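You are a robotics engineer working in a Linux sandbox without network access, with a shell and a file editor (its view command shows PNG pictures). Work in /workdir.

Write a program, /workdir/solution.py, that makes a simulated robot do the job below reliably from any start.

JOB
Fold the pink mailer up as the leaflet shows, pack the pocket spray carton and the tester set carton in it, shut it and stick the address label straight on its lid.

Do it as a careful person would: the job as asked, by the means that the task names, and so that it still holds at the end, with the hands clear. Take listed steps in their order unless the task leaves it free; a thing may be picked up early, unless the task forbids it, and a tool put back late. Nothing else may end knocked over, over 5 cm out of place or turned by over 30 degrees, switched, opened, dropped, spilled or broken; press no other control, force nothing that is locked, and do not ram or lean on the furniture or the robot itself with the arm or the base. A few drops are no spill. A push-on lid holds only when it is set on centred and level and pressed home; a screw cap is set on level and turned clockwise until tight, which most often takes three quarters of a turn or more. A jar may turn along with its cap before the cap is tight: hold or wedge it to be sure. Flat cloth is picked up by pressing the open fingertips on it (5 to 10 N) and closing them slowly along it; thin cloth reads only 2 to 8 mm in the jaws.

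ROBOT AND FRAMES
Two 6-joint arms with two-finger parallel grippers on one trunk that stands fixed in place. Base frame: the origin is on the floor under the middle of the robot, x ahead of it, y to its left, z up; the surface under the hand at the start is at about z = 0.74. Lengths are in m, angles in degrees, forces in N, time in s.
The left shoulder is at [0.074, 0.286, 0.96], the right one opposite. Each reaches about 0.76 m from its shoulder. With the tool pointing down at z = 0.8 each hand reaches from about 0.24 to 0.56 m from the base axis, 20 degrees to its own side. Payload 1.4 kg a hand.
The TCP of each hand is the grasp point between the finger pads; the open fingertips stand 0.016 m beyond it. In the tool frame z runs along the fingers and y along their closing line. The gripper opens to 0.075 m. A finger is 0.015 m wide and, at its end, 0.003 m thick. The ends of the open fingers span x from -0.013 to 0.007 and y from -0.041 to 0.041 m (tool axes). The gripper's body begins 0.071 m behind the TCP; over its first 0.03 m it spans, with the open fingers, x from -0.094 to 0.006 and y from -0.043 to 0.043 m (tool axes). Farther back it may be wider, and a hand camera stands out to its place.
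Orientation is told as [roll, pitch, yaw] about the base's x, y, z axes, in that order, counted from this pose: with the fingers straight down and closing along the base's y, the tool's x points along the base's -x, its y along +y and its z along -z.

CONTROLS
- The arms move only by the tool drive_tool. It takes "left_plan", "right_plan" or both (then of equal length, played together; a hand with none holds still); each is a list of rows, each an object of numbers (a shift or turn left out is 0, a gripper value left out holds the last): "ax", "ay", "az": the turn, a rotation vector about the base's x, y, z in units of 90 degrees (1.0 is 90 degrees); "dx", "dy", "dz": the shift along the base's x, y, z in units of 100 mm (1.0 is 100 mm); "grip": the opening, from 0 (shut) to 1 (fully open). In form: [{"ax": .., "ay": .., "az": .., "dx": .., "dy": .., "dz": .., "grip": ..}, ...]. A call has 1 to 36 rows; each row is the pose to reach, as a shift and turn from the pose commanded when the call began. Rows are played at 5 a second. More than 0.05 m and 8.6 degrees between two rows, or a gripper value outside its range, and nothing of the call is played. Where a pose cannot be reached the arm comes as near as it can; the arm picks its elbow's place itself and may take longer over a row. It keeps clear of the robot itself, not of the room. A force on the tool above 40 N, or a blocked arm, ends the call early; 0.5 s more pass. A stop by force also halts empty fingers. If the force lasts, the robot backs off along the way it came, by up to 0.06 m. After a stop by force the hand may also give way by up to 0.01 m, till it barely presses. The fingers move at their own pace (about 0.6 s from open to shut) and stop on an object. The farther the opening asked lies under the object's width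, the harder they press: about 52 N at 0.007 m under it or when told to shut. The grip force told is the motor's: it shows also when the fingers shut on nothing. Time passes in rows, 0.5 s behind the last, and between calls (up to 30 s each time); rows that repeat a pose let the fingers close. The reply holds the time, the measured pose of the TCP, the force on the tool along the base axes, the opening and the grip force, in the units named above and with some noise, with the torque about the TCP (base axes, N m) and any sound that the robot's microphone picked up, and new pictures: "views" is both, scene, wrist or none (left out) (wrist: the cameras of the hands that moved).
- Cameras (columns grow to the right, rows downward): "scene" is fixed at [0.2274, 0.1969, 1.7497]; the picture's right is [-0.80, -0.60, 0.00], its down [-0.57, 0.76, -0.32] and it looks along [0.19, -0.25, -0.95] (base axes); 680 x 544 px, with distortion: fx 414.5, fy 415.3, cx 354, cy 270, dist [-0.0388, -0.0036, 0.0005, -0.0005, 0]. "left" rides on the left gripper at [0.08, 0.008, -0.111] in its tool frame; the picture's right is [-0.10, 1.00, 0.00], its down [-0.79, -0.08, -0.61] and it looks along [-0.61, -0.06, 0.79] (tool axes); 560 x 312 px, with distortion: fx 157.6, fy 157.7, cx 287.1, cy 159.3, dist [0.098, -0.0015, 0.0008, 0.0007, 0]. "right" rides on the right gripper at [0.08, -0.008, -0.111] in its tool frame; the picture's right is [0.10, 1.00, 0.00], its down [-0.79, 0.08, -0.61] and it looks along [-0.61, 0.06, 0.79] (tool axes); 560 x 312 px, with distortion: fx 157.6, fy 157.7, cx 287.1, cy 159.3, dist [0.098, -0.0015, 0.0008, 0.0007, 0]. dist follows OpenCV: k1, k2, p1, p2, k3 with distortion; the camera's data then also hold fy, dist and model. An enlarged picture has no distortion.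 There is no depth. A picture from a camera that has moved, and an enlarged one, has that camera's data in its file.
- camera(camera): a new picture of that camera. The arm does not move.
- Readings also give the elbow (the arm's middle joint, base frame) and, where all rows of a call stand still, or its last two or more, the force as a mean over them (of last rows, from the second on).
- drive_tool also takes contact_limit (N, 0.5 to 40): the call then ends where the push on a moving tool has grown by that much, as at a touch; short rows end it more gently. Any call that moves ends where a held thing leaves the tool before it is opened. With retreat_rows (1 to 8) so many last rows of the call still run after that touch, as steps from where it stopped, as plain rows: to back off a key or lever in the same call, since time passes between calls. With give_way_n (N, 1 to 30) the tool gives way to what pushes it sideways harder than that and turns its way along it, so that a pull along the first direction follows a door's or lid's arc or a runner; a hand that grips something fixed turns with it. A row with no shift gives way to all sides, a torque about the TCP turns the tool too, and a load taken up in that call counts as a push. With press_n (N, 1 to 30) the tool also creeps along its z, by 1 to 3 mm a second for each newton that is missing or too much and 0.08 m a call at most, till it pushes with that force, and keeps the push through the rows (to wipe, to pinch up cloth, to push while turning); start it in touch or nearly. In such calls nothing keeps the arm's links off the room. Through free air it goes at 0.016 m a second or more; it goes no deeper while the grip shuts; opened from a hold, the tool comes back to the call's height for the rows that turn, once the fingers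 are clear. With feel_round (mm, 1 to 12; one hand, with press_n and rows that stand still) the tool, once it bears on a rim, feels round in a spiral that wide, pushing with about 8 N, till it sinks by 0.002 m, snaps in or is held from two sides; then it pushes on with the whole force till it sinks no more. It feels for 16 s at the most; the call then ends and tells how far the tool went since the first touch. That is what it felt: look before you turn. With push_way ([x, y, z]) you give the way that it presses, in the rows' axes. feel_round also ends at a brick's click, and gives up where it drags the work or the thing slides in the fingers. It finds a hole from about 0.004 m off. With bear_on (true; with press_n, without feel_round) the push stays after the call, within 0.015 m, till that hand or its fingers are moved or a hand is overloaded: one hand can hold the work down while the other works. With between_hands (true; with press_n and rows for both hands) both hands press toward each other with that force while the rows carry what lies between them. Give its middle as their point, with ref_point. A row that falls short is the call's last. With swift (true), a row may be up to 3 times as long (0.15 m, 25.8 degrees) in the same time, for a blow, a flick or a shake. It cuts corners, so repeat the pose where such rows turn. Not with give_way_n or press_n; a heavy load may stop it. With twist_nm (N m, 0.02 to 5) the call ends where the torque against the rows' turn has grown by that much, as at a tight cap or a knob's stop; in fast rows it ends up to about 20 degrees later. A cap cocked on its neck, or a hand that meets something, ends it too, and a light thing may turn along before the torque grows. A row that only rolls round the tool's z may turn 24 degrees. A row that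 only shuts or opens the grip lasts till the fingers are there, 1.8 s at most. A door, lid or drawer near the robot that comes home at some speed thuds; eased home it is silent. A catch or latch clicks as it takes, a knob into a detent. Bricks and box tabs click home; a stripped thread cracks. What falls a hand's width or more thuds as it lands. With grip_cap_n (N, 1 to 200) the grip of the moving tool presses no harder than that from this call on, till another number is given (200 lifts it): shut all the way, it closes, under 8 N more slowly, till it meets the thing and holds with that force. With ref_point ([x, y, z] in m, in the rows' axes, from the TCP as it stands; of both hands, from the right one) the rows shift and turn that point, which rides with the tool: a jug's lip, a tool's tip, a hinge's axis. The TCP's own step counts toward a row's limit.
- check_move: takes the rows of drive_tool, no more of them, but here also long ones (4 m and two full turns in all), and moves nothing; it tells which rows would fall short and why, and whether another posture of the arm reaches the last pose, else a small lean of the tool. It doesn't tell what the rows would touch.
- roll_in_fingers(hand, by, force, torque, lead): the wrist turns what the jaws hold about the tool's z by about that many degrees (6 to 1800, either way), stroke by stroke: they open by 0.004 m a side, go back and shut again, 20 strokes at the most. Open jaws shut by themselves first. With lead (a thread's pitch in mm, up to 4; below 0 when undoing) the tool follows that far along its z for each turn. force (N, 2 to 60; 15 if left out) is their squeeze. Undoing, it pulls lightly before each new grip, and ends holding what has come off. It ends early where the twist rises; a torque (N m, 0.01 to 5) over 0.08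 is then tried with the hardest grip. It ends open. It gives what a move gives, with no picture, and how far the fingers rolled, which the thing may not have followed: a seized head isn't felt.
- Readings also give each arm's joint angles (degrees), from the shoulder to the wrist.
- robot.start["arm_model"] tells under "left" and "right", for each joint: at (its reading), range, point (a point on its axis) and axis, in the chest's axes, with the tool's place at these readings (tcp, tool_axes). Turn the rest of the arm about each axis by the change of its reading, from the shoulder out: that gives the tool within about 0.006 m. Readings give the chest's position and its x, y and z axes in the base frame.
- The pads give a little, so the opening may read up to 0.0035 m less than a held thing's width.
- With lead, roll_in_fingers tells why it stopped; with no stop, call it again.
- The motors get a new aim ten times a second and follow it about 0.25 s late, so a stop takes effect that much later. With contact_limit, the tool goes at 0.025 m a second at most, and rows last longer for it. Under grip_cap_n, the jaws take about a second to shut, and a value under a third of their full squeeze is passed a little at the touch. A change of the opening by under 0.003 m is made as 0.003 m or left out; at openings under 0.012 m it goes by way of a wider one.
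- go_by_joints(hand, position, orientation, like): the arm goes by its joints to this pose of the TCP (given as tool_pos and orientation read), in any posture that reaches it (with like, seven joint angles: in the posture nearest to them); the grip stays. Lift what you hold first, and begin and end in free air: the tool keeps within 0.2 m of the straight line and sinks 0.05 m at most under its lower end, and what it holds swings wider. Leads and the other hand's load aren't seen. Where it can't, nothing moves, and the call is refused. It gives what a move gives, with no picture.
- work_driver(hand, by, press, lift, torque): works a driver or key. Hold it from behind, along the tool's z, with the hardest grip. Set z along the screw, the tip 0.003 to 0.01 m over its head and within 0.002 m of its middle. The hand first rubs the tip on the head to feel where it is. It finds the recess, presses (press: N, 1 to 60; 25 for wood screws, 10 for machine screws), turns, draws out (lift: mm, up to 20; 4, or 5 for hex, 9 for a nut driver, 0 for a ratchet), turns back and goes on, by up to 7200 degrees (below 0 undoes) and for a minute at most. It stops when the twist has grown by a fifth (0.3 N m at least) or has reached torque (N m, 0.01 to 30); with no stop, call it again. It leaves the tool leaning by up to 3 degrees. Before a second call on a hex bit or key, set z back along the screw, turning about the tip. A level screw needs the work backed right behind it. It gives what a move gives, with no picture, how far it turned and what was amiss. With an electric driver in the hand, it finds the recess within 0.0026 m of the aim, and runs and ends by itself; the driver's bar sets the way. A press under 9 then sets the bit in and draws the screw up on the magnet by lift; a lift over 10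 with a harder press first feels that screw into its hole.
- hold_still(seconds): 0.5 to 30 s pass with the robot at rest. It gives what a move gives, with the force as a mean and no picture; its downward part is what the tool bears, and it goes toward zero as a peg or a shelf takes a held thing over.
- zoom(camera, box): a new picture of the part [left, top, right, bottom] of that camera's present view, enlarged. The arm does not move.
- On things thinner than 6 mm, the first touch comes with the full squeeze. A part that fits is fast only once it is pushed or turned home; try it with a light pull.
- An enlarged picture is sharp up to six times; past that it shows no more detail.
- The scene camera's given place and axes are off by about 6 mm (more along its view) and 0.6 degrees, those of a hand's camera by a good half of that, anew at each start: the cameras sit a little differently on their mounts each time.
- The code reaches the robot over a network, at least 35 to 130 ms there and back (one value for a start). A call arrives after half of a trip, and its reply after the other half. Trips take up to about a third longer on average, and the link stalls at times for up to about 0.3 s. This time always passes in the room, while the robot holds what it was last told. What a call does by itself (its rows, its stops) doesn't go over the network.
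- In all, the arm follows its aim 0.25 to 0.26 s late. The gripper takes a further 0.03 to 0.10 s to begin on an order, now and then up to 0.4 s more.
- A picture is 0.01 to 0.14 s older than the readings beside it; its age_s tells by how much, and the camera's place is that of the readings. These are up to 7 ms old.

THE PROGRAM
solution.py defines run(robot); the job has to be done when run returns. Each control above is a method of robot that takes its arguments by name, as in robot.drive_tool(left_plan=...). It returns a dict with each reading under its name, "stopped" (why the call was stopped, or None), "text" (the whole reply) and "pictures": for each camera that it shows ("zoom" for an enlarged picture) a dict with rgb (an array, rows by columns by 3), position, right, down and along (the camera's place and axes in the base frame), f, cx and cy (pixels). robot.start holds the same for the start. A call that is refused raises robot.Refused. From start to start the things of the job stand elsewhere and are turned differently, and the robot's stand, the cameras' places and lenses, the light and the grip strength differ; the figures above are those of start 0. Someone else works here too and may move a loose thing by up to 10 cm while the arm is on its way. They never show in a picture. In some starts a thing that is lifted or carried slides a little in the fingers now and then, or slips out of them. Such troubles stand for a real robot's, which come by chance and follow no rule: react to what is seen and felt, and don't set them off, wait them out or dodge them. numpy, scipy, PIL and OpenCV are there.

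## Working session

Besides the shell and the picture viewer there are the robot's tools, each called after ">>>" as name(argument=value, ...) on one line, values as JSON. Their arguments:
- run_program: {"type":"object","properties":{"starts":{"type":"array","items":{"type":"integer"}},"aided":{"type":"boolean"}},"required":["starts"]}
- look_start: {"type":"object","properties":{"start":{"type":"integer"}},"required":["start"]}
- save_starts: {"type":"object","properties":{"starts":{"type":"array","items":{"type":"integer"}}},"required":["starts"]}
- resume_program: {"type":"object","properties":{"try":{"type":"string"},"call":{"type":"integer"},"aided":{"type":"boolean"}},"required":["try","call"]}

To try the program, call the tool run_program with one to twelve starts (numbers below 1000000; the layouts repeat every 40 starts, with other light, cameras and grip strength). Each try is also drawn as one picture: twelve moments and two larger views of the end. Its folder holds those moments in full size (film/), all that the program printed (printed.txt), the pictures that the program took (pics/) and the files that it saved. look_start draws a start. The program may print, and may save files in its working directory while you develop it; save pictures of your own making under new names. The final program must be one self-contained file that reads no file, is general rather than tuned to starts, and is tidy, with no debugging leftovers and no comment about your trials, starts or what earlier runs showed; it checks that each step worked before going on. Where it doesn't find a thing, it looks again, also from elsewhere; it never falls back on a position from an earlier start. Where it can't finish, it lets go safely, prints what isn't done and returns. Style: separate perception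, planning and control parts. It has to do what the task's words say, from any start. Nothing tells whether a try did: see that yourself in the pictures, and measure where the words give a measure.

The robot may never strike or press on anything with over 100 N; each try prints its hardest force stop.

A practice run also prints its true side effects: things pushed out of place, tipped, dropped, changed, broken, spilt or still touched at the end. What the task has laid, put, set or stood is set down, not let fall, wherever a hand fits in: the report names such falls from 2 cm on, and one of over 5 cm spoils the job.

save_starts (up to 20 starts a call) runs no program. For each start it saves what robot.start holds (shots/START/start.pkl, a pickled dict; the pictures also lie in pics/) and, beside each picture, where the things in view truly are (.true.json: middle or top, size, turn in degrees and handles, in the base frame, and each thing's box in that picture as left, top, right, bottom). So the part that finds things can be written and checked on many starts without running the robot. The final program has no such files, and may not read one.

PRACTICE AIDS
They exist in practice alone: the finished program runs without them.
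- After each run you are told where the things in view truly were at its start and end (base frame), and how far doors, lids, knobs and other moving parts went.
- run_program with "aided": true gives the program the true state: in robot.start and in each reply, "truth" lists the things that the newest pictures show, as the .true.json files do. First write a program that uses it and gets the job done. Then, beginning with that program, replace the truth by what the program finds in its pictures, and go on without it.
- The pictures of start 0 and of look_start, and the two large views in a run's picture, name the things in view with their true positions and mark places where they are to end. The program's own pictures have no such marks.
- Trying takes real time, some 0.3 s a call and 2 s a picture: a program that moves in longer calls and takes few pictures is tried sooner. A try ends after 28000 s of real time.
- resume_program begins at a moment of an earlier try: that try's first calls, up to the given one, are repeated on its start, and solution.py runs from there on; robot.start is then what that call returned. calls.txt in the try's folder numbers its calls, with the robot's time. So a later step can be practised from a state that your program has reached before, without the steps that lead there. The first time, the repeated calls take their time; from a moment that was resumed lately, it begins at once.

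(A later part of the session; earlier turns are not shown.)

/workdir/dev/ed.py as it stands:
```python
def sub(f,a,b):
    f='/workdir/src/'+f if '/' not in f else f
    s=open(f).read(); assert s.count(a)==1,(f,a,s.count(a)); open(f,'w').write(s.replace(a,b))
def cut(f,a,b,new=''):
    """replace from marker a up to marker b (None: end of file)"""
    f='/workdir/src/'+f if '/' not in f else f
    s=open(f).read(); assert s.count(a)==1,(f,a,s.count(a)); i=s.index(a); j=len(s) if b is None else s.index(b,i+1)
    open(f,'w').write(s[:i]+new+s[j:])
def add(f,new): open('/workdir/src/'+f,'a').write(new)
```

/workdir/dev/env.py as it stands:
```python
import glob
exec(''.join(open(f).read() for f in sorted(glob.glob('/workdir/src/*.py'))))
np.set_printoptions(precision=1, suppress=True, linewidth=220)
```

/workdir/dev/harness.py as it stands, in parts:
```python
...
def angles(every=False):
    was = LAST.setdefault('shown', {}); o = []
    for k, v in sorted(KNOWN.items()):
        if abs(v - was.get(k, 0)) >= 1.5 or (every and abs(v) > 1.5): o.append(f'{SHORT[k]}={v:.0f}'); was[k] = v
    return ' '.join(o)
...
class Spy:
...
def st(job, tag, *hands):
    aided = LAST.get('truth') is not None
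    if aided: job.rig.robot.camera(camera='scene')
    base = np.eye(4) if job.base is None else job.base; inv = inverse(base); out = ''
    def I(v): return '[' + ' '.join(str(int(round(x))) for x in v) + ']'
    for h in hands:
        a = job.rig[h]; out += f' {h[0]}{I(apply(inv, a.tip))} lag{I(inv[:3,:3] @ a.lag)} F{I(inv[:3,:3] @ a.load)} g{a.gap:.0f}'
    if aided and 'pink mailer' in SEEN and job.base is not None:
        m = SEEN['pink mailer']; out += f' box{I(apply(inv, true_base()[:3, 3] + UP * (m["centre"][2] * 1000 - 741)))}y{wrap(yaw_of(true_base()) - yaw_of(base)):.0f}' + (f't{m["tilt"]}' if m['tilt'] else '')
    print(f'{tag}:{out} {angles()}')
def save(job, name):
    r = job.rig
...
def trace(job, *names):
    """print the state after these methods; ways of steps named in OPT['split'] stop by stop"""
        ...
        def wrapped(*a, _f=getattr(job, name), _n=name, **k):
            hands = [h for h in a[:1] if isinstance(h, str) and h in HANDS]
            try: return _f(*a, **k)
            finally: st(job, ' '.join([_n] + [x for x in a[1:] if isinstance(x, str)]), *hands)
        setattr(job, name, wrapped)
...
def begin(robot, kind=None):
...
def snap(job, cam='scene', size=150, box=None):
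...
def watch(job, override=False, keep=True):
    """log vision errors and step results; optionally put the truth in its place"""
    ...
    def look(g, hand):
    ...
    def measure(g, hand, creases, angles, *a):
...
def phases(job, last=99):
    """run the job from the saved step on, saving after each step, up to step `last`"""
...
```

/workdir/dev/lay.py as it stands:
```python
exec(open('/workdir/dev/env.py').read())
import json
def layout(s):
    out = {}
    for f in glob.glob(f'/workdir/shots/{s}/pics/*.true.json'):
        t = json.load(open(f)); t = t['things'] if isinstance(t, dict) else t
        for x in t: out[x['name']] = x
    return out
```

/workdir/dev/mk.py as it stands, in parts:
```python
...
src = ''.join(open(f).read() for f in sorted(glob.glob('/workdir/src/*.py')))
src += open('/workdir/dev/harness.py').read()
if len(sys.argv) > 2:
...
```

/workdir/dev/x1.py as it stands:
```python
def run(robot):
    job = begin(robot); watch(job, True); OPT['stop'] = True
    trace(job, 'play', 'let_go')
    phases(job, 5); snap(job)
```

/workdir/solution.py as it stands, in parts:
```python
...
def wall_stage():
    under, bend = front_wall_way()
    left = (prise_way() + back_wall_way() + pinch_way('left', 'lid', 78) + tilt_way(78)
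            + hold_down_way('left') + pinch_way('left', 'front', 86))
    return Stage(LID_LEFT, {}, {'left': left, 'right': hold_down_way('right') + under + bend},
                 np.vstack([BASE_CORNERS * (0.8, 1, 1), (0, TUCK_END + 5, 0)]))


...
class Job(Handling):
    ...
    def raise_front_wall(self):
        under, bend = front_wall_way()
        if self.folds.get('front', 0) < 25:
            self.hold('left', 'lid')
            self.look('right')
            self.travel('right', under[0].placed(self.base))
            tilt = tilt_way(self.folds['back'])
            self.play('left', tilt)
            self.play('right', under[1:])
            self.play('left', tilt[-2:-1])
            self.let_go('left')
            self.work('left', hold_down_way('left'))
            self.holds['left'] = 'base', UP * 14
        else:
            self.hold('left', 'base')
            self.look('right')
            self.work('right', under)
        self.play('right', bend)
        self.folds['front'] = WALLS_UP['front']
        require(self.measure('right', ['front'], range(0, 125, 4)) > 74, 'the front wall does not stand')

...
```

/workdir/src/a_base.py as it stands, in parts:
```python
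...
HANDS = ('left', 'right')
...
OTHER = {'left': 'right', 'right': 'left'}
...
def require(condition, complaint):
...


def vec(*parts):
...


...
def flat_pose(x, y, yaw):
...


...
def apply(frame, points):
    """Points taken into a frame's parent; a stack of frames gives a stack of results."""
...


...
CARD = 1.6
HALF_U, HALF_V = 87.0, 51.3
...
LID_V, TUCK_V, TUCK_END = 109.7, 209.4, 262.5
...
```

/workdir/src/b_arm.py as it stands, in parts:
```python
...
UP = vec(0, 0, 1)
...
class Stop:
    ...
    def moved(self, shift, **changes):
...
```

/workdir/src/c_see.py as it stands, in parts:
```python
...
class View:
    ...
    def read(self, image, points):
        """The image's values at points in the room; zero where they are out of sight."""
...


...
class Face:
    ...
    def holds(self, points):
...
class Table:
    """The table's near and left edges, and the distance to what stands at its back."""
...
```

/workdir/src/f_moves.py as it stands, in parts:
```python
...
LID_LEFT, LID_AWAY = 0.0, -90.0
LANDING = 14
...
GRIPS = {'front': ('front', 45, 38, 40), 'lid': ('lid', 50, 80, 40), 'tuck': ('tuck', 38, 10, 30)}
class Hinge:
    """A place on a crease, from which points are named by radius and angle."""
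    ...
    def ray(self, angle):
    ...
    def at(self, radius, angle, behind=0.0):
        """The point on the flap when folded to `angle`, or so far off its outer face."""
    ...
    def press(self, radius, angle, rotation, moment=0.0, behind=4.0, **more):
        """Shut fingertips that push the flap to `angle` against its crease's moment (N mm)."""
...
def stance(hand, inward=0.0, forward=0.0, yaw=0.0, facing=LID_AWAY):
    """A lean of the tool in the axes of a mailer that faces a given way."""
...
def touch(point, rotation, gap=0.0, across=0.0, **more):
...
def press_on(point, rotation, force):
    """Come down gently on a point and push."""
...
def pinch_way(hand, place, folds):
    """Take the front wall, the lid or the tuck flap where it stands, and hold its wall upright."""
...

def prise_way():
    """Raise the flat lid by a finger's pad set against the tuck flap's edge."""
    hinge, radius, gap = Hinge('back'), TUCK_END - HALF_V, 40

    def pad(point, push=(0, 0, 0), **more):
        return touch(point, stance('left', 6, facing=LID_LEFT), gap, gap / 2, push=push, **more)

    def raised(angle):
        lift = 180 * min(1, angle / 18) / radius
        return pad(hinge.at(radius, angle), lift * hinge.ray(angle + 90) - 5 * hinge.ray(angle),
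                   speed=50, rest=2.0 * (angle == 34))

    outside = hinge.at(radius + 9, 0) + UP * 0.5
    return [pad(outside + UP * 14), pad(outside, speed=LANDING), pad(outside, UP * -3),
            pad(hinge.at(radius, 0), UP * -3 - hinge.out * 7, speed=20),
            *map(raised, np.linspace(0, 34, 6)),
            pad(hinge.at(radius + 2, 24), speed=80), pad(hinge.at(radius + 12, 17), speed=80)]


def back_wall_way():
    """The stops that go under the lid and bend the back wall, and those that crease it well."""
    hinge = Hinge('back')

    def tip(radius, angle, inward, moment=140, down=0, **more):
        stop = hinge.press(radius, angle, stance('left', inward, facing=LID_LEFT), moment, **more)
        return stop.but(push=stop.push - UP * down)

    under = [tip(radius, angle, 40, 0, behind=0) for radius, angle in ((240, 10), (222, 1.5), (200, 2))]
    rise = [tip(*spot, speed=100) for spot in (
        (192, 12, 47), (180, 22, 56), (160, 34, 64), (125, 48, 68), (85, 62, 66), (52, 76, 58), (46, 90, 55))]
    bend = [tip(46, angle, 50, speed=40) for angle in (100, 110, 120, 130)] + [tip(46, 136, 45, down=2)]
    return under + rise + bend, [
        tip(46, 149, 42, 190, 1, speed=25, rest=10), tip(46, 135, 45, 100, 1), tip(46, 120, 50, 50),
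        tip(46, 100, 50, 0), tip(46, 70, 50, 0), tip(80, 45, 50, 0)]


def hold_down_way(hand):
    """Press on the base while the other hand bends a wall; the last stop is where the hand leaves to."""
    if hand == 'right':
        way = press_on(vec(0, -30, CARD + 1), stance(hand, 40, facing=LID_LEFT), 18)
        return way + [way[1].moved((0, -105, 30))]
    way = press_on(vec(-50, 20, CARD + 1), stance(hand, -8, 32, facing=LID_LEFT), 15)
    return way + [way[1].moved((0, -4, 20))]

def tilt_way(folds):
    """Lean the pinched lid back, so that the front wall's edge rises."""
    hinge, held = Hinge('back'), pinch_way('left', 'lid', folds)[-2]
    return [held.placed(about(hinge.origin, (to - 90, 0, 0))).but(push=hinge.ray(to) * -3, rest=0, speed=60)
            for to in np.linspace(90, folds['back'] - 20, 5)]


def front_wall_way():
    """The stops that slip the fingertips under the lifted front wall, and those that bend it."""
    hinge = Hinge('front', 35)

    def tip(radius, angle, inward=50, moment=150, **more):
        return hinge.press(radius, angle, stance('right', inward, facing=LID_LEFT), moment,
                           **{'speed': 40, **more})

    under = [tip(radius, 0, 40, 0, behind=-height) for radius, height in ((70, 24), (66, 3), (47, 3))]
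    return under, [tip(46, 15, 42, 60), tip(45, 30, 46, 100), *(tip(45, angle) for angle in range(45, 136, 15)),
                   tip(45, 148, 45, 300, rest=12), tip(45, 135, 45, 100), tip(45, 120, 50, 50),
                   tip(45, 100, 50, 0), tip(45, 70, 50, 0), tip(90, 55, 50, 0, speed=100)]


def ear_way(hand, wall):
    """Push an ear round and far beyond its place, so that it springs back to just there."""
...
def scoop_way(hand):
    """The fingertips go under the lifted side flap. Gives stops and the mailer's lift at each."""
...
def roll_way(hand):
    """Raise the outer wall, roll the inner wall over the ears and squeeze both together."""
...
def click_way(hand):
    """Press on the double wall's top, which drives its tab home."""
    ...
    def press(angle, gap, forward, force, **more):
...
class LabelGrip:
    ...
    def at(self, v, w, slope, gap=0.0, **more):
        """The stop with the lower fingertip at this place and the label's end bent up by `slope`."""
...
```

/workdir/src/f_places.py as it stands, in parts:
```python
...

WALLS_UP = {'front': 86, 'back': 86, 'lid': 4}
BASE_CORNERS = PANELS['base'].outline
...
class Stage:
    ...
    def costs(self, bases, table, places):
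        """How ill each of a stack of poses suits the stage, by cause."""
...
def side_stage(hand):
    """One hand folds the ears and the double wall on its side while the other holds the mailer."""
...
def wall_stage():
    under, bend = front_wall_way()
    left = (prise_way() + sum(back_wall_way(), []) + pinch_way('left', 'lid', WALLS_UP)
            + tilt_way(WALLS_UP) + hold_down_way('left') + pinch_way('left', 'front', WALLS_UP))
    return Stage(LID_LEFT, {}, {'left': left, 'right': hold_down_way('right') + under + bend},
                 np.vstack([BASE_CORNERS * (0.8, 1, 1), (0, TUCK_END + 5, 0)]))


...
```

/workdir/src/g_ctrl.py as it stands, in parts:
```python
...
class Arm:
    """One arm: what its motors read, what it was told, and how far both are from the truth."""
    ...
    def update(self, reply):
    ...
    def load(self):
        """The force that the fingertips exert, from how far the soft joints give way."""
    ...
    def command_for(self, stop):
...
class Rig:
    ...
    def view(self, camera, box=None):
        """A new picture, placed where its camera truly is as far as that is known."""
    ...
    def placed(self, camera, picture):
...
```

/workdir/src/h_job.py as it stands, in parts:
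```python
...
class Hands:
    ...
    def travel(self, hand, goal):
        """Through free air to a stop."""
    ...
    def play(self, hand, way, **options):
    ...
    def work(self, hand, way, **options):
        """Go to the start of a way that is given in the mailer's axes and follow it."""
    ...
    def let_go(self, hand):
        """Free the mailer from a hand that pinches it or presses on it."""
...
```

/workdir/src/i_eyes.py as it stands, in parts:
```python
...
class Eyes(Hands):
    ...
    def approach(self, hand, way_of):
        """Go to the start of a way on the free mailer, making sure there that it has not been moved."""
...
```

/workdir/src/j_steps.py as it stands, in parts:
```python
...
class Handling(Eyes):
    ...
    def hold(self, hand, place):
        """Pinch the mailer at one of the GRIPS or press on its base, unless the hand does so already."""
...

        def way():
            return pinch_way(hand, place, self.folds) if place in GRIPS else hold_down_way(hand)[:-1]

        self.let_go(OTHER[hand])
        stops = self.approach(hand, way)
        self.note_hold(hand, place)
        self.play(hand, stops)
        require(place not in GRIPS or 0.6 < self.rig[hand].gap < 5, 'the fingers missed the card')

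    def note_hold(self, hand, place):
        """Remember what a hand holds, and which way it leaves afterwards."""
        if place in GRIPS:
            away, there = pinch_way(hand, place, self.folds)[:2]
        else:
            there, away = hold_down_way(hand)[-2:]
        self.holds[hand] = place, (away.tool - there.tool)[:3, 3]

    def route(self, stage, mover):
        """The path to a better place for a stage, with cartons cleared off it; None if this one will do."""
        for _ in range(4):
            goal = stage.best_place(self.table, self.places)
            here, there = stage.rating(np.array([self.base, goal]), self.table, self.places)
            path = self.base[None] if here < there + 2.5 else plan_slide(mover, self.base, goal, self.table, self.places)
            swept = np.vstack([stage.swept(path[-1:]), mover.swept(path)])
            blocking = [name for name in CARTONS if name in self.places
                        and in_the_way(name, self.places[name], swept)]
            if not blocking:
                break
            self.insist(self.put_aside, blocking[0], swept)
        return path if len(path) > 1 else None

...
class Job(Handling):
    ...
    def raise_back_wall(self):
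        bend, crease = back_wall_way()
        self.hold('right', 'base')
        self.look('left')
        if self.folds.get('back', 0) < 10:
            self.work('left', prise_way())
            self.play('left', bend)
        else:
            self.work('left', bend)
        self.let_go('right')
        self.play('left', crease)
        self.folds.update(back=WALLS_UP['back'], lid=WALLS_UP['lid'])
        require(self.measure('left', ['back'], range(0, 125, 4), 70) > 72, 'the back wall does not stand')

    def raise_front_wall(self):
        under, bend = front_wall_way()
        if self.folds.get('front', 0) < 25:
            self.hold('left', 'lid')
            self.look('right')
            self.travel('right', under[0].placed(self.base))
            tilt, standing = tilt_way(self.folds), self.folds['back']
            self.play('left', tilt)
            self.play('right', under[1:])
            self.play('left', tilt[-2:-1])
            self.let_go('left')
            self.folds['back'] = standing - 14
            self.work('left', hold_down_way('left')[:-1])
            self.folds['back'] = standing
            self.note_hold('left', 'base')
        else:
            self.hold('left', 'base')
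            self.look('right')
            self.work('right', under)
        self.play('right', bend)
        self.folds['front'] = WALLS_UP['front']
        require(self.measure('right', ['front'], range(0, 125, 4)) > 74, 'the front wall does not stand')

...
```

```bash
cd /workdir; cat > /tmp/e.py <<'E'
exec(open('/workdir/dev/ed.py').read())
cut('f_moves.py', "def back_wall_way", "def tilt_way", '''def back_wall_way():
    """Slip under the raised tuck flap and bend the back wall well beyond upright."""
    hinge = Hinge('back')

    def tip(radius, angle, inward, moment=140, **more):
        return hinge.press(radius, angle, stance('left', inward, facing=LID_LEFT), moment, **more)

    under = [tip(radius, angle, 40, 0, behind=0) for radius, angle in ((240, 10), (222, 1.5), (200, 2))]
    rise = [tip(*spot, speed=100) for spot in (
        (192, 12, 47), (180, 22, 56), (160, 34, 64), (125, 48, 68), (85, 62, 66), (52, 76, 58), (46, 90, 55))]
    return [*under, *rise, *(tip(46, angle, 50, speed=40) for angle in (100, 110, 120, 130)),
            tip(46, 140, 45, 200, speed=40), tip(46, 148, 43, 280, speed=40, rest=10), tip(46, 135, 45, 130),
            tip(46, 120, 50, 60), tip(46, 100, 50, 0), tip(46, 70, 50, 0), tip(80, 45, 50, 0)]


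def hold_down_way(hand):
    """Press on the base while the other hand bends a wall."""
    if hand == 'right':
        return press_on(vec(0, -30, CARD + 1), stance(hand, 40, facing=LID_LEFT), 18)
    return press_on(vec(-50, 20, CARD + 1), stance(hand, -8, 32, facing=LID_LEFT), 15)


''')
sub('f_moves.py', "folds['back'] - 20, 5)", "folds['back'] - 36, 5)")
sub('f_moves.py', "((70, 24), (66, 3), (47, 3))", "((72, 24), (68, 3), (44, 3))")
sub('f_moves.py', "[tip(46, 15, 42, 60), tip(45, 30", "[tip(44, 15, 42, 60), tip(45, 30")
sub('f_moves.py', "- 5 * hinge.ray(angle),", "- 4 * hinge.ray(angle),")
sub('f_places.py', "sum(back_wall_way(), [])", "back_wall_way()")
sub('f_places.py', "WALLS_UP = {'front': 86, 'back': 86, 'lid': 4}", "WALLS_UP = {'front': 86, 'back': 82}")
cut('j_steps.py', "        def way():", "    def route", '''        def way():
            return pinch_way(hand, place, self.folds) if place in GRIPS else hold_down_way(hand)

        self.let_go(OTHER[hand])
        stops = self.approach(hand, way)
        self.holds[hand] = place, (way()[0].tool - stops[0].tool)[:3, 3]
        self.play(hand, stops)
        require(place not in GRIPS or 0.6 < self.rig[hand].gap < 5, 'the fingers missed the card')

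''')
cut('j_steps.py', "        bend, crease = back_wall_way()", "        require(self.measure('left', ['back']", '''        self.hold('right', 'base')
        self.look('left')
        if self.folds.get('back', 0) < 10:
            self.work('left', prise_way())
            self.play('left', back_wall_way())
        else:
            self.work('left', back_wall_way())
        self.folds['back'] = WALLS_UP['back']
''')
sub('j_steps.py', "hold_down_way('left')[:-1])", "hold_down_way('left'))")
sub('j_steps.py', "self.note_hold('left', 'base')", "self.holds['left'] = 'base', UP * 14")
s=open('/workdir/dev/harness.py').read()
s=s.replace("            try: return _f(*a, **k)\n","            if _n == 'let_go' and a[0] not in job.holds: return\n            try: return _f(*a, **k)\n")
open('/workdir/dev/harness.py','w').write(s)
E
python3 /tmp/e.py; python3 dev/mk.py dev/x1.py 067_start7/s3
```

```text
resume at call 101
```

>>> resume_program(try="067_start7", call=101, aided=true)

```text
start 7: the program ran to its end; ended at 239 s after 30 calls; force stops 0; side effects: order box is still touched; picture: runs/070_start7/film.png
truly, at the start (base frame, m): pink mailer middle [0.374, 0.027, 0.741], turned -110.0 degrees; pocket spray carton middle [0.369, 0.295, 0.749], turned -34.0 degrees; pink mailer inside top [0.378, 0.025, 0.742], turned -110.0 degrees; tester set carton middle [0.517, 0.297, 0.748], turned -145.0 degrees; address label middle [0.433, -0.366, 0.815], turned -95.0 degrees; pink mailer left front ear middle [0.335, 0.153, 0.741], turned to -0.0 degrees (shut 90.0, open 0.0); pink mailer left wall top middle [0.424, 0.167, 0.741], turned to -0.0 degrees (shut 90.0, open 0.0); pink mailer left inner wall middle [0.434, 0.196, 0.741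], turned to -0.0 degrees (shut 90.0, open 0.0); pink mailer left outer wall middle [0.413, 0.136, 0.741], turned to -0.0 degrees (shut 90.0, open 0.0); pink mailer right front ear middle [0.264, -0.047, 0.741], turned to -0.0 degrees (shut 90.0, open 0.0); pink mailer right wall top middle [0.324, -0.114, 0.741], turned to -0.0 degrees (shut 90.0, open 0.0); pink mailer right outer wall middle [0.335, -0.083, 0.741], turned to -0.0 degrees (shut 90.0, open 0.0); pink mailer right inner wall middle [0.314, -0.143, 0.741], turned to -0.0 degrees (shut 90.0, open 0.0); pink mailer front wall middle [0.298, 0.053, 0.741], turned to 0.0 degrees (shut 90.0, open 0.0); pink mailer left back ear middle [0.484, 0.101, 0.741], turned to 0.0 degrees (shut 90.0, open 0.0); pink mailer right back ear middle [0.413, -0.1, 0.741], turned to 0.0 degrees (shut 90.0, open 0.0)
truly, at the end (base frame, m): pink mailer middle [0.421, -0.061, 0.741], turned -1.0 degrees; pocket spray carton middle [0.369, 0.295, 0.749], turned -34.0 degrees; pink mailer inside top [0.421, -0.057, 0.742], turned -1.0 degrees; tester set carton middle [0.517, 0.297, 0.748], turned -145.0 degrees; address label middle [0.433, -0.366, 0.815], turned -95.0 degrees; pink mailer front wall middle [0.42, -0.141, 0.741], turned to 0.4 degrees (shut 90.0, open 0.0); pink mailer right front ear middle [0.527, -0.141, 0.741], turned to 0.0 degrees (shut 90.0, open 0.0); pink mailer left front ear middle [0.314, -0.139, 0.742], turned to 0.4 degrees (shut 90.0, open 0.0); pink mailer right outer wall middle [0.538, -0.062, 0.741], turned to 0.0 degrees (shut 90.0, open 0.0); pink mailer back wall middle [0.422, 0.02, 0.741], turned to -0.0 degrees (shut 90.0, open 0.0); pink mailer left outer wall middle [0.304, -0.06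, 0.741], turned to 0.0 degrees (shut 90.0, open 0.0); pink mailer right wall top middle [0.57, -0.063, 0.741], turned to 0.6 degrees (shut 90.0, open 0.0); pink mailer lid middle [0.423, 0.099, 0.742], turned to 1.0 degrees (shut 90.0, open 0.0); pink mailer left wall top middle [0.272, -0.059, 0.741], turned to -0.0 degrees (shut 90.0, open 0.0); pink mailer right back ear middle [0.528, 0.017, 0.741], turned to 0.3 degrees (shut 90.0, open 0.0); pink mailer left back ear middle [0.315, 0.019, 0.741], turned to 0.4 degrees (shut 90.0, open 0.0)
truly, parts that move: pink mailer left front ear turns from 90 (shut) to 0 (open) degrees: -0 at the start, -0 to 0.4 on the way, 0.4 at the end; pink mailer left wall top turns from 90 (shut) to 0 (open) degrees: -0 at the start, -0 to -0 on the way, -0 at the end; pink mailer left inner wall turns from 90 (shut) to 0 (open) degrees: -0 at the start, -0 to -0 on the way, 0 at the end; pink mailer left outer wall turns from 90 (shut) to 0 (open) degrees: -0 at the start, -0 to -0 on the way, 0 at the end; pink mailer right front ear turns from 90 (shut) to 0 (open) degrees: -0 at the start, -0 to -0 on the way, 0 at the end; pink mailer right wall top turns from 90 (shut) to 0 (open) degrees: -0 at the start, -0 to 0.6 on the way, 0.6 at the end; pink mailer right outer wall turns from 90 (shut) to 0 (open) degrees: -0 at the start, -0 to -0 on the way, 0 at the end; pink mailer right inner wall turns from 90 (shut) to 0 (open) degrees: -0 at the start, -0 to -0 on the way, 0 at the end
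play: r[3 -29 5] lag[-3 -1 -2] F[-2 -1 -18] g0 box[0 0 0]y0 
play: l[4 244 69] lag[-4 1 -1] F[-1 0 -1] g40 box[0 0 0]y0 L=2
play: l[1 112 49] lag[-1 -2 6] F[-1 0 1] g0 box[0 0 0]y0 
FAIL raise_back_wall: the back wall does not stand r<-2,-0,-0> l<-0,1,-0> m<-0,3,-0 B-0/-0> 
GAVE UP
```

```bash
cd /workdir; cat > dev/x1.py <<'E'
def run(robot):
    job = begin(robot); watch(job, True); OPT['stop'] = True
    job.hold('right', 'base'); job.look('left'); save(job, 'held')
    way = prise_way(); job.travel('left', way[0].placed(job.base))
    for k, s in enumerate(way[1:], 1):
        job.play('left', [s]); job.rig.view('left'); st(job, f'{k}', 'left')
        if k in (3, 5, 7, 9): snap(job, 'left', box=(200, 60, 380, 200))
    print(angles(True), KNOWN.keys())
E
python3 dev/mk.py dev/x1.py 067_start7/s3
```

```text
resume at call 101
```

>>> resume_program(try="067_start7", call=101, aided=true)

```text
start 7: the program ran to its end; ended at 225 s after 53 calls; force stops 0; side effects: order box is still touched; picture: runs/071_start7/film.png
truly, at the start (base frame, m): pink mailer middle [0.374, 0.027, 0.741], turned -110.0 degrees; pocket spray carton middle [0.369, 0.295, 0.749], turned -34.0 degrees; pink mailer inside top [0.378, 0.025, 0.742], turned -110.0 degrees; tester set carton middle [0.517, 0.297, 0.748], turned -145.0 degrees; address label middle [0.433, -0.366, 0.815], turned -95.0 degrees; pink mailer left front ear middle [0.335, 0.153, 0.741], turned to -0.0 degrees (shut 90.0, open 0.0); pink mailer left wall top middle [0.424, 0.167, 0.741], turned to -0.0 degrees (shut 90.0, open 0.0); pink mailer left inner wall middle [0.434, 0.196, 0.741], turned to -0.0 degrees (shut 90.0, open 0.0); pink mailer left outer wall middle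 [0.413, 0.136, 0.741], turned to -0.0 degrees (shut 90.0, open 0.0); pink mailer right front ear middle [0.264, -0.047, 0.741], turned to -0.0 degrees (shut 90.0, open 0.0); pink mailer right wall top middle [0.324, -0.114, 0.741], turned to -0.0 degrees (shut 90.0, open 0.0); pink mailer right outer wall middle [0.335, -0.083, 0.741], turned to -0.0 degrees (shut 90.0, open 0.0); pink mailer right inner wall middle [0.314, -0.143, 0.741], turned to -0.0 degrees (shut 90.0, open 0.0); pink mailer front wall middle [0.298, 0.053, 0.741], turned to 0.0 degrees (shut 90.0, open 0.0); pink mailer left back ear middle [0.484, 0.101, 0.741], turned to 0.0 degrees (shut 90.0, open 0.0); pink mailer right back ear middle [0.413, -0.1, 0.741], turned to 0.0 degrees (shut 90.0, open 0.0)
truly, at the end (base frame, m): pink mailer middle [0.421, -0.061, 0.741], turned -1.0 degrees; pocket spray carton middle [0.369, 0.295, 0.749], turned -34.0 degrees; pink mailer inside top [0.421, -0.057, 0.742], turned -1.0 degrees; tester set carton middle [0.517, 0.297, 0.748], turned -145.0 degrees; address label middle [0.433, -0.366, 0.815], turned -95.0 degrees; pink mailer front wall middle [0.42, -0.141, 0.741], turned to 0.3 degrees (shut 90.0, open 0.0); pink mailer tuck flap middle [0.424, 0.173, 0.755], turned to 0.4 degrees (shut 90.0, open 0.0); pink mailer right front ear middle [0.527, -0.141, 0.741], turned to 0.0 degrees (shut 90.0, open 0.0); pink mailer left front ear middle [0.314, -0.139, 0.742], turned to 0.4 degrees (shut 90.0, open 0.0); pink mailer lid middle [0.423, 0.098, 0.747], turned to 6.2 degrees (shut 90.0, open 0.0); pink mailer back wall middle [0.422, 0.019, 0.741], turned to -0.0 degrees (shut 90.0, open 0.0); pink mailer right outer wall middle [0.538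, -0.063, 0.741], turned to 0.0 degrees (shut 90.0, open 0.0); pink mailer left outer wall middle [0.304, -0.06, 0.741], turned to 0.0 degrees (shut 90.0, open 0.0); pink mailer right wall top middle [0.57, -0.063, 0.741], turned to 0.6 degrees (shut 90.0, open 0.0); pink mailer right lid wing middle [0.522, 0.098, 0.747], turned to 0.3 degrees (shut 90.0, open 0.0); pink mailer left lid wing middle [0.324, 0.1, 0.747], turned to -0.0 degrees (shut 90.0, open 0.0)
truly, parts that move: pink mailer left front ear turns from 90 (shut) to 0 (open) degrees: -0 at the start, -0 to 0.4 on the way, 0.4 at the end; pink mailer left wall top turns from 90 (shut) to 0 (open) degrees: -0 at the start, -0 to -0 on the way, -0 at the end; pink mailer left inner wall turns from 90 (shut) to 0 (open) degrees: -0 at the start, -0 to -0 on the way, 0 at the end; pink mailer left outer wall turns from 90 (shut) to 0 (open) degrees: -0 at the start, -0 to -0 on the way, 0 at the end; pink mailer right front ear turns from 90 (shut) to 0 (open) degrees: -0 at the start, -0 to -0 on the way, 0 at the end; pink mailer right wall top turns from 90 (shut) to 0 (open) degrees: -0 at the start, -0 to 0.6 on the way, 0.6 at the end; pink mailer right outer wall turns from 90 (shut) to 0 (open) degrees: -0 at the start, -0 to -0 on the way, 0 at the end; pink mailer right inner wall turns from 90 (shut) to 0 (open) degrees: -0 at the start, -0 to -0 on the way, 0 at the end
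[held 115] 1: l[2 251 4] lag[-2 1 -1] F[0 0 0] g40 box[0 0 0]y0 
2: l[0 253 -1] lag[0 -1 4] F[0 0 -1] g40 box[0 0 0]y0 
3: l[1 242 -1] lag[-1 1 3] F[-1 -7 -1] g40 box[0 0 0]y0 
4: l[1 242 0] lag[-1 1 3] F[-1 -4 1] g40 box[0 0 0]y0 
5: l[1 241 23] lag[-1 0 5] F[-1 -4 2] g40 box[0 0 0]y0 B=4 L=4
6: l[1 236 47] lag[-1 0 6] F[-1 -4 2] g40 box[0 0 0]y0 B=8 L=7 T=2
7: l[1 229 71] lag[-1 1 6] F[0 -4 2] g40 box[0 0 0]y0 B=11 L=12 T=4
8: l[2 218 93] lag[-2 1 6] F[0 -3 1] g40 box[0 0 0]y0 B=14 L=16 T=6
9: l[2 203 114] lag[-2 3 7] F[0 -3 1] g40 box[0 0 0]y0 L=24
10: l[0 225 91] lag[0 1 -2] F[0 0 -1] g40 box[0 0 0]y0 B=-0 L=6 T=0
11: l[1 244 71] lag[-1 1 -3] F[0 0 -1] g40 box[0 0 0]y0 
L=6 dict_keys(['tuck', 'front ear-', 'front', 'wing-', 'top-', 'inner-', 'outer-', 'front ear+', 'top+', 'outer+', 'inner+', 'back ear-', 'back ear+', 'back', 'wing+', 'lid'])
```

View /workdir/runs/071_start7/snaps.png

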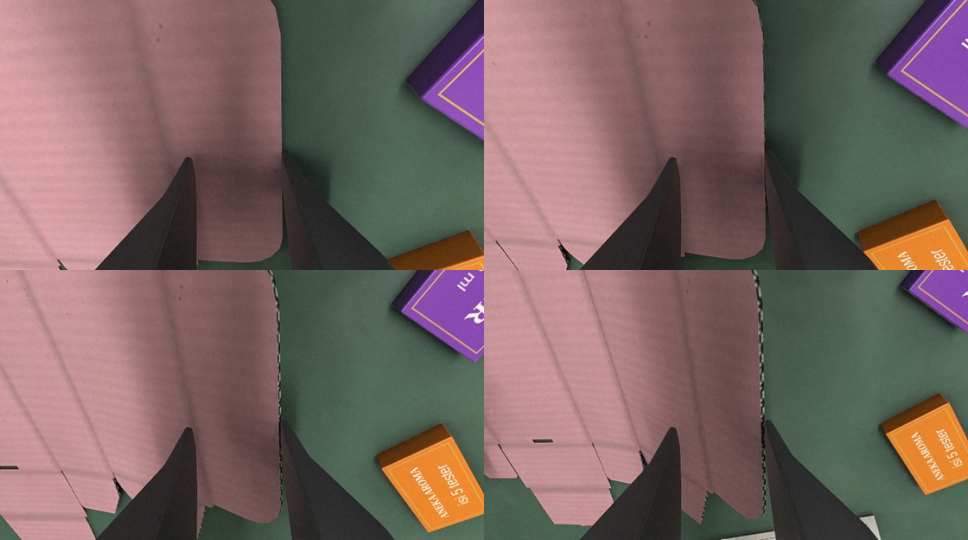

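```bash
cd /workdir; cat > /tmp/e.py <<'E'
exec(open('/workdir/dev/ed.py').read())
cut('f_moves.py', "def prise_way", "def hold_down_way", '''def prise_way():
    """Lift the tuck flap's edge with a finger's pad and pinch it; then the stops that swing the lid up."""
    hinge, edge = Hinge('back'), TUCK_END - HALF_V

    def pad(radius, angle, inward, outward=0.0, onward=0.0, gap=40, **more):
        return touch(hinge.at(radius, angle), stance('left', inward, facing=LID_LEFT), gap, gap / 2,
                     push=hinge.ray(angle) * outward + hinge.ray(angle + 90) * onward, **{'speed': 50, **more})

    outside, bite = pad(edge + 9, 0, 6, speed=LANDING), edge - 25
    return [outside.moved(UP * 14), outside, pad(edge + 9, 0, 6, 0, -3), pad(edge, 0, 6, -7, -3, speed=20),
            pad(edge, 0, 6, -6), pad(edge, 6, 6, -5, 1), pad(edge, 12, 14, -5, 1), pad(edge - 4, 14, 40, -4, 1),
            pad(edge - 12, 15, 62, -2, 1), pad(bite, 16, 68), pad(bite, 18, 68, gap=0, rest=0.6)], [
        *(pad(bite, angle, 94 - angle, 2.5, 0.6, 0, speed=80) for angle in (26, 37, 48)),
        pad(bite, 60, 36, 2.5, 0.6, 0, speed=80, rest=2), pad(bite, 42, 50, gap=0, speed=100),
        pad(bite, 24, 66, gap=0, speed=100), pad(bite, 18, 66, rest=0.4), pad(edge + 25, 15, 66, speed=100)]


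def back_wall_way():
    """Slip under the raised lid and bend the back wall well beyond upright."""
    hinge = Hinge('back')

    def tip(radius, angle, inward, moment=140, **more):
        return hinge.press(radius, angle, stance('left', inward, facing=LID_LEFT), moment, **more)

    rise = [tip(*spot, speed=100) for spot in (
        (240, 12, 52, 0), (232, 5, 48, 0), (198, 5, 48, 0), (180, 20, 56), (160, 34, 64), (125, 48, 68),
        (85, 62, 66), (52, 76, 58), (46, 90, 55))]
    return [*rise, *(tip(46, angle, 50, speed=40) for angle in (100, 110, 120, 130)),
            tip(46, 140, 45, 200, speed=40), tip(46, 148, 43, 280, speed=40, rest=10), tip(46, 135, 45, 130),
            tip(46, 120, 50, 60), tip(46, 100, 50, 0), tip(46, 70, 50, 0), tip(80, 45, 50, 0)]


''')
sub('f_places.py', "(prise_way() + back_wall_way()", "(sum(prise_way(), []) + back_wall_way()")
sub('j_steps.py', """            self.work('left', prise_way())
            self.play('left', back_wall_way())
""", """            pinch, swing = prise_way()
            self.work('left', pinch)
            self.require_card('left')
            self.play('left', swing)
            self.play('left', back_wall_way())
""")
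sub('j_steps.py', """        require(place not in GRIPS or 0.6 < self.rig[hand].gap < 5, 'the fingers missed the card')
""", """        if place in GRIPS:
            self.require_card(hand)

    def require_card(self, hand):
        require(0.6 < self.rig[hand].gap < 5, 'the fingers missed the card')
""")
s=open('/workdir/dev/harness.py').read()
s=s.replace("    if aided: job.rig.robot.camera(camera='scene')\n","    if aided: [job.rig.robot.camera(camera=c) for c in (*hands[:1], 'scene')]\n")
open('/workdir/dev/harness.py','w').write(s)
E
python3 /tmp/e.py; cat > dev/x1.py <<'E'
def run(robot):
    job = begin(robot); watch(job, True); OPT['stop'] = True
    trace(job, 'play', 'let_go')
    phases(job, 5); snap(job)
E
python3 dev/mk.py dev/x1.py 067_start7/s3
```

```text
resume at call 101
```

>>> resume_program(try="067_start7", call=101, aided=true)

```text
start 7: the program ran to its end; ended at 315 s after 83 calls; force stops 0; side effects: order box is still touched; picture: runs/072_start7/film.png
truly, at the start (base frame, m): pink mailer middle [0.374, 0.027, 0.741], turned -110.0 degrees; pocket spray carton middle [0.369, 0.295, 0.749], turned -34.0 degrees; pink mailer inside top [0.378, 0.025, 0.742], turned -110.0 degrees; tester set carton middle [0.517, 0.297, 0.748], turned -145.0 degrees; address label middle [0.433, -0.366, 0.815], turned -95.0 degrees; pink mailer left front ear middle [0.335, 0.153, 0.741], turned to -0.0 degrees (shut 90.0, open 0.0); pink mailer left wall top middle [0.424, 0.167, 0.741], turned to -0.0 degrees (shut 90.0, open 0.0); pink mailer left inner wall middle [0.434, 0.196, 0.741], turned to -0.0 degrees (shut 90.0, open 0.0); pink mailer left outer wall middle [0.413, 0.136, 0.741], turned to -0.0 degrees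 (shut 90.0, open 0.0); pink mailer right front ear middle [0.264, -0.047, 0.741], turned to -0.0 degrees (shut 90.0, open 0.0); pink mailer right wall top middle [0.324, -0.114, 0.741], turned to -0.0 degrees (shut 90.0, open 0.0); pink mailer right outer wall middle [0.335, -0.083, 0.741], turned to -0.0 degrees (shut 90.0, open 0.0); pink mailer right inner wall middle [0.314, -0.143, 0.741], turned to -0.0 degrees (shut 90.0, open 0.0); pink mailer front wall middle [0.298, 0.053, 0.741], turned to 0.0 degrees (shut 90.0, open 0.0); pink mailer left back ear middle [0.484, 0.101, 0.741], turned to 0.0 degrees (shut 90.0, open 0.0); pink mailer right back ear middle [0.413, -0.1, 0.741], turned to 0.0 degrees (shut 90.0, open 0.0)
truly, at the end (base frame, m): pink mailer middle [0.412, -0.06, 0.741], turned 2.0 degrees; pocket spray carton middle [0.369, 0.295, 0.749], turned -34.0 degrees; pink mailer inside top [0.412, -0.056, 0.742], turned 2.0 degrees; tester set carton middle [0.517, 0.297, 0.748], turned -145.0 degrees; address label middle [0.433, -0.366, 0.815], turned -95.0 degrees; pink mailer back wall middle [0.41, -0.001, 0.77], turned to 75.0 degrees (shut 90.0, open 0.0); pink mailer left back ear middle [0.304, -0.004, 0.768], turned to -1.1 degrees (shut 90.0, open 0.0); pink mailer left outer wall middle [0.295, -0.063, 0.741], turned to 0.0 degrees (shut 90.0, open 0.0); pink mailer front wall middle [0.413, -0.115, 0.77], turned to 82.4 degrees (shut 90.0, open 0.0); pink mailer left front ear middle [0.307, -0.118, 0.769], turned to -1.1 degrees (shut 90.0, open 0.0); pink mailer left wall top middle [0.263, -0.064, 0.741], turned to -0.0 degrees (shut 90.0, open 0.0); pink mailer lid middle [0.41, 0.019, 0.846], turned to 0.7 degrees (shut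 90.0, open 0.0); pink mailer left lid wing middle [0.311, 0.016, 0.847], turned to -0.0 degrees (shut 90.0, open 0.0); pink mailer left inner wall middle [0.232, -0.065, 0.741], turned to -0.0 degrees (shut 90.0, open 0.0); pink mailer right back ear middle [0.517, 0.002, 0.768], turned to -1.1 degrees (shut 90.0, open 0.0); pink mailer right outer wall middle [0.528, -0.057, 0.741], turned to 0.0 degrees (shut 90.0, open 0.0)
truly, parts that move: pink mailer left front ear turns from 90 (shut) to 0 (open) degrees: -0 at the start, -5.4 to 0.5 on the way, -1.1 at the end; pink mailer left wall top turns from 90 (shut) to 0 (open) degrees: -0 at the start, -0 to -0 on the way, -0 at the end; pink mailer left inner wall turns from 90 (shut) to 0 (open) degrees: -0 at the start, -0 to -0 on the way, -0 at the end; pink mailer left outer wall turns from 90 (shut) to 0 (open) degrees: -0 at the start, -0 to 0.2 on the way, 0 at the end; pink mailer right front ear turns from 90 (shut) to 0 (open) degrees: -0 at the start, -5.4 to -0 on the way, -1.1 at the end; pink mailer right wall top turns from 90 (shut) to 0 (open) degrees: -0 at the start, -0 to 0.6 on the way, 0.6 at the end; pink mailer right outer wall turns from 90 (shut) to 0 (open) degrees: -0 at the start, -0 to 0.5 on the way, 0 at the end; pink mailer right inner wall turns from 90 (shut) to 0 (open) degrees: -0 at the start, -0 to -0 on the way, 0 at the end
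play: r[3 -28 5] lag[-3 -2 -2] F[-2 -2 -17] g0 box[0 0 0]y0 
play: l[0 237 54] lag[0 -8 4] F[1 -4 -1] g2 box[0 0 0]y0 B=9 L=11 T=5
play: l[3 273 80] lag[-3 -2 1] F[-3 0 1] g40 box[0 0 0]y0 B=22 L=1 T=-1
play: l[0 113 52] lag[0 -2 2] F[0 -1 0] g0 box[0 0 0]y0 B=80 be+=-4 T=1
raise_back_wall r<-2,-1,-0> l<-0,1,-0> m<-6,4,0 B77/80> be+=-1
[s4 134] let_go: r[3 -25 19] lag[0 -3 1] F[-1 -2 1] g0 box[0 0 0]y0 
play: l[-49 49 142] lag[-1 2 -3] F[0 0 -5] g2 box[-2 -2 0]y0 B=88 L=2
play: l[-52 129 113] lag[2 6 -2] F[-2 2 0] g2 box[-7 -4 15]y-1t17 B=69
play: r[38 -99 5] lag[-3 4 -1] F[-1 1 -1] g0 box[-7 -4 15]y-1t17 
play: l[-52 110 124] lag[2 4 0] F[0 -1 -2] g2 box[-6 -6 12]y-1t13 B=73
let_go: l[-53 107 211] lag[0 2 2] F[-1 2 1] g44 box[-8 0 8]y1t9 B=77
play: l[-49 14 7] lag[-1 6 -5] F[0 1 -16] g0 box[-8 1 0]y1 B=75 F=14 L=1
play: r[36 -106 70] lag[-1 0 2] F[-1 -1 1] g0 box[-7 3 0]y3 F=82
raise_front_wall l<-1,4,-0 w+9/0 T21/1> r<-1,0,-1 T-21/1> m<-2,-6,1 B90/75 F60/82> 
[s5 181] GAVE UP
```

```bash
cd /workdir; cat > /tmp/e.py <<'E'
exec(open('/workdir/dev/ed.py').read())
sub('f_moves.py', "tip(45, 148, 45, 300, rest=12)", "tip(45, 154, 44, 300, rest=12)")
E
python3 /tmp/e.py; cat > dev/x1.py <<'E'
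def run(robot):
    job = begin(robot); watch(job, True); OPT['stop'] = True
    phases(job); snap(job)
E
python3 dev/mk.py dev/x1.py 072_start7/s4
```

```text
resume at call 134
```

>>> resume_program(try="072_start7", call=134, aided=true)

```text
start 7: the program ran to its end; ended at 366 s after 59 calls; force stops 0; side effects: order box front is still touched; picture: runs/073_start7/film.png
truly, at the start (base frame, m): pink mailer middle [0.374, 0.027, 0.741], turned -110.0 degrees; pocket spray carton middle [0.369, 0.295, 0.749], turned -34.0 degrees; pink mailer inside top [0.378, 0.025, 0.742], turned -110.0 degrees; tester set carton middle [0.517, 0.297, 0.748], turned -145.0 degrees; address label middle [0.433, -0.366, 0.815], turned -95.0 degrees; pink mailer left front ear middle [0.335, 0.153, 0.741], turned to -0.0 degrees (shut 90.0, open 0.0); pink mailer left wall top middle [0.424, 0.167, 0.741], turned to -0.0 degrees (shut 90.0, open 0.0); pink mailer left inner wall middle [0.434, 0.196, 0.741], turned to -0.0 degrees (shut 90.0, open 0.0); pink mailer left outer wall middle [0.413, 0.136, 0.741], turned to -0.0 degrees (shut 90.0, open 0.0); pink mailer right front ear middle [0.264, -0.047, 0.741], turned to -0.0 degrees (shut 90.0, open 0.0); pink mailer right wall top middle [0.324, -0.114, 0.741], turned to -0.0 degrees (shut 90.0, open 0.0); pink mailer right outer wall middle [0.335, -0.083, 0.741], turned to -0.0 degrees (shut 90.0, open 0.0); pink mailer right inner wall middle [0.314, -0.143, 0.741], turned to -0.0 degrees (shut 90.0, open 0.0); pink mailer front wall middle [0.298, 0.053, 0.741], turned to 0.0 degrees (shut 90.0, open 0.0); pink mailer left back ear middle [0.484, 0.101, 0.741], turned to 0.0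 degrees (shut 90.0, open 0.0); pink mailer right back ear middle [0.413, -0.1, 0.741], turned to 0.0 degrees (shut 90.0, open 0.0)
truly, at the end (base frame, m): pink mailer middle [0.383, 0.023, 0.741], turned -89.0 degrees; pocket spray carton middle [0.369, 0.295, 0.749], turned -34.0 degrees; pink mailer inside top [0.387, 0.023, 0.742], turned -89.0 degrees; tester set carton middle [0.517, 0.297, 0.748], turned -145.0 degrees; address label middle [0.433, -0.366, 0.815], turned -95.0 degrees; pink mailer left front ear middle [0.328, 0.129, 0.769], turned to -0.9 degrees (shut 90.0, open 0.0); pink mailer front wall middle [0.331, 0.022, 0.77], turned to 89.4 degrees (shut 90.0, open 0.0); pink mailer left outer wall middle [0.38, 0.14, 0.741], turned to 0.4 degrees (shut 90.0, open 0.0); pink mailer right front ear middle [0.341, -0.083, 0.769], turned to 20.9 degrees (shut 90.0, open 0.0); pink mailer left wall top middle [0.38, 0.172, 0.742], turned to -0.0 degrees (shut 90.0, open 0.0); pink mailer left back ear middle [0.44, 0.131, 0.768], turned to -1.0 degrees (shut 90.0, open 0.0); pink mailer right lid wing middle [0.468, -0.074, 0.845], turned to 0.3 degrees (shut 90.0, open 0.0); pink mailer back wall middle [0.443, 0.025, 0.769], turned to 72.4 degrees (shut 90.0, open 0.0); pink mailer right wall top middle [0.386, -0.125, 0.742], turned to 0.5 degrees (shut 90.0, open 0.0); pink mailer right outer wall middle [0.385, -0.093, 0.742], turned to 0.6 degrees (shut 90.0, open 0.0); pink mailer right inner wall middle [0.386, -0.156, 0.743], turned to -0.0 degrees (shut 90.0, open 0.0)
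truly, parts that move: pink mailer left front ear turns from 90 (shut) to 0 (open) degrees: -0 at the start, -7.5 to 0.6 on the way, -0.9 at the end; pink mailer left wall top turns from 90 (shut) to 0 (open) degrees: -0 at the start, -0 to -0 on the way, -0 at the end; pink mailer left inner wall turns from 90 (shut) to 0 (open) degrees: -0 at the start, -0 to -0 on the way, -0 at the end; pink mailer left outer wall turns from 90 (shut) to 0 (open) degrees: -0 at the start, -0 to 0.5 on the way, 0.4 at the end; pink mailer right front ear turns from 90 (shut) to 0 (open) degrees: -0 at the start, -7.5 to 20.9 on the way, 20.9 at the end; pink mailer right wall top turns from 90 (shut) to 0 (open) degrees: -0 at the start, -0 to 0.6 on the way, 0.5 at the end; pink mailer right outer wall turns from 90 (shut) to 0 (open) degrees: -0 at the start, -0 to 0.9 on the way, 0.6 at the end; pink mailer right inner wall turns from 90 (shut) to 0 (open) degrees: -0 at the start, -0 to -0 on the way, -0 at the end
raise_front_wall l<0,4,-0 w+8/0 T19/1> r<-1,0,-1 w-9/-0 T-23/0> m<-1,-4,2 B91/75 F60/83> B=75 F=83
[s5 167] bring l front(375,15,-90) l<-1,3,-0 T21/0> B=73 F=90
[s6 179] !! ["right hand short: row 2 (row 2: the arm would meet the robot's body; short by 0.014 m and 0.0 degrees)"]
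FAIL fold_ear r front: a front ear does not stay in r<-2,-1,-0> m<-2,-2,0 fe+40/21> fe+=21
GAVE UP
```

```bash
cd /workdir; cat dev/state.py; cat > /tmp/a.py <<'E'
exec(open('/workdir/dev/env.py').read())
import pickle
S=pickle.load(open('/workdir/runs/073_start7/s6.pkl','rb')); table=Table.__new__(Table); table.__dict__.update(S['table']); J=S['job']
stg=side_stage('right')
for x in (375,390,405,420,435):
    print(x,{k:round(float(v[0]),1) for k,v in stg.costs(flat_pose(x,15,-90)[None],table,J['places']).items()})
for h in HANDS:
  arm=Arm(h); arm.__dict__.update(S['arms'][h]); print(arm.offsets,arm.sag)
  for name,way in (('fe',ear_way(h,'front')),('be',ear_way(h,'back')),('scoop',scoop_way(h)[0]),('roll',roll_way(h)),('click',click_way(h)),('pinch',pinch_way(h,'front',WALLS_UP))):
    c=np.array([[*apply(s.placed(J['base']).tool,(85,0,-118)),*apply(arm.command_for(s.placed(J['base'])),(85,0,-118))] for s in way]); k=c[:,3].argmin(); print(h,name,k,c[k])
E
python3 /tmp/a.py
```

```text
exec(open('/workdir/dev/off.py').read()); exec(open('/workdir/dev/lay.py').read())
def offline(s):
    """base, table, places of a layout, from a run if there is one"""
    f=sorted(glob.glob(f'/workdir/runs/*_start{s}/found.pkl')+glob.glob(f'/workdir/shots/{s}/found.pkl'))
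    if not f:
        class R: start=pickle.load(open(f'/workdir/shots/{s}/start.pkl','rb'))
        j=Eyes(R); j.base=search(j.overviews[:1],MAILER,range(0,360,6))[0]; j.survey.blank_lies_at(j.base)
        for v in j.overviews: j.survey.add_picture(v,True)
        j.survey.settle(); j.survey.settle(); j.base=j.survey.blank; j.find_things()
        f=[f'/workdir/shots/{s}/found.pkl']; pickle.dump(dict(table=vars(j.table),job=dict(base=j.base,places=j.places)),open(f[0],'wb'))
    d=pickle.load(open(f[0],'rb')); t=Table.__new__(Table); t.__dict__.update(d['table'])
    return d['job']['base'],t,d['job']['places']
def chart(table,places,bases,k=.33):
    im=np.full((int(760*k),int(1000*k),3),255,np.uint8)
    def px(p): p=np.asarray(p); return np.round(np.stack([(500-p[...,1])*k,(860-p[...,0])*k],-1)).astype(np.int32)
    X,Y=np.meshgrid(860-np.arange(im.shape[0])/k,500-np.arange(im.shape[1])/k,indexing='ij'); P=np.stack([X,Y,X*0+TABLE],-1)
    im[table.inset(P)>0]=(200,230,200); im[table.distance(P)<0]=(120,120,120)
    for n,p in places.items():
        b=thing_block(n,p); cv2.fillPoly(im,[px(apply(b.frame,np.array([(-1,-1,0),(1,-1,0),(1,1,0),(-1,1,0)])*b.size/2))],dict(spray=(150,0,255),tester=(255,130,0),label=(0,0,0))[n])
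    for pts,col in bases:
        q=px(pts); q=q[(q>=0).all(1)&(q<im.shape[1::-1]).all(1)]; im[q[:,1],q[:,0]]=col
    return im
def P(b): return f'({b[0,3]:.0f},{b[1,3]:.0f},{yaw_of(b):.0f})'
375 {'edge': 0.0, 'back': 0.0, 'trunk': 0.4, 'left': 0.0, 'right': 1.5, 'spray': 0.0, 'tester': 0.0, 'label': 0.6}
390 {'edge': 0.0, 'back': 0.0, 'trunk': 0.0, 'left': 0.0, 'right': 0.0, 'spray': 0.0, 'tester': 0.0, 'label': 2.8}
405 {'edge': 0.0, 'back': 0.0, 'trunk': 0.0, 'left': 0.0, 'right': 0.0, 'spray': 0.0, 'tester': 0.0, 'label': 2.8}
420 {'edge': 0.0, 'back': 0.0, 'trunk': 0.0, 'left': 0.0, 'right': 0.0, 'spray': 0.0, 'tester': 0.0, 'label': 4.2}
435 {'edge': 0.0, 'back': 0.0, 'trunk': 0.0, 'left': 0.0, 'right': 0.0, 'spray': 0.0, 'tester': 0.0, 'label': 5.4}
[-1.4  0.5  0.4  1.5  1.2  0.4] [-0.1  0.1  0.4 -0.4 -0.1 -0.3]
left fe 0 [176.5 205.9 880.1 179.7 203.6 876.6]
left be 13 [250.3 134.3 788.2 252.3 128.8 787.7]
left scoop 11 [240.  251.3 862.7 243.8 248.4 858.7]
left roll 7 [224.9 109.6 858.8 219.4 110.3 854.2]
left click 2 [295.2 199.8 894.7 269.5 211.7 879.8]
left pinch 4 [323.7 210.5 827.5 316.7 215.  824.4]
[ 1.2 -0.3  0.7 -0.6 -1.2 -2. ] [-0.1 -0.3 -0.5  0.6 -0.2  0. ]
right fe 0 [ 176.5 -175.9  880.1  182.9 -174.5  887.5]
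right be 13 [ 250.3 -104.3  788.2  258.  -105.7  793.3]
right scoop 11 [ 240.  -221.3  862.7  245.8 -223.   870.3]
right roll 7 [224.9 -79.6 858.8 224.8 -82.  860.8]
right click 2 [ 295.2 -169.8  894.7  268.1 -188.9  880.4]
right pinch 4 [ 323.7 -180.5  827.5  310.7 -195.3  824.1]
```

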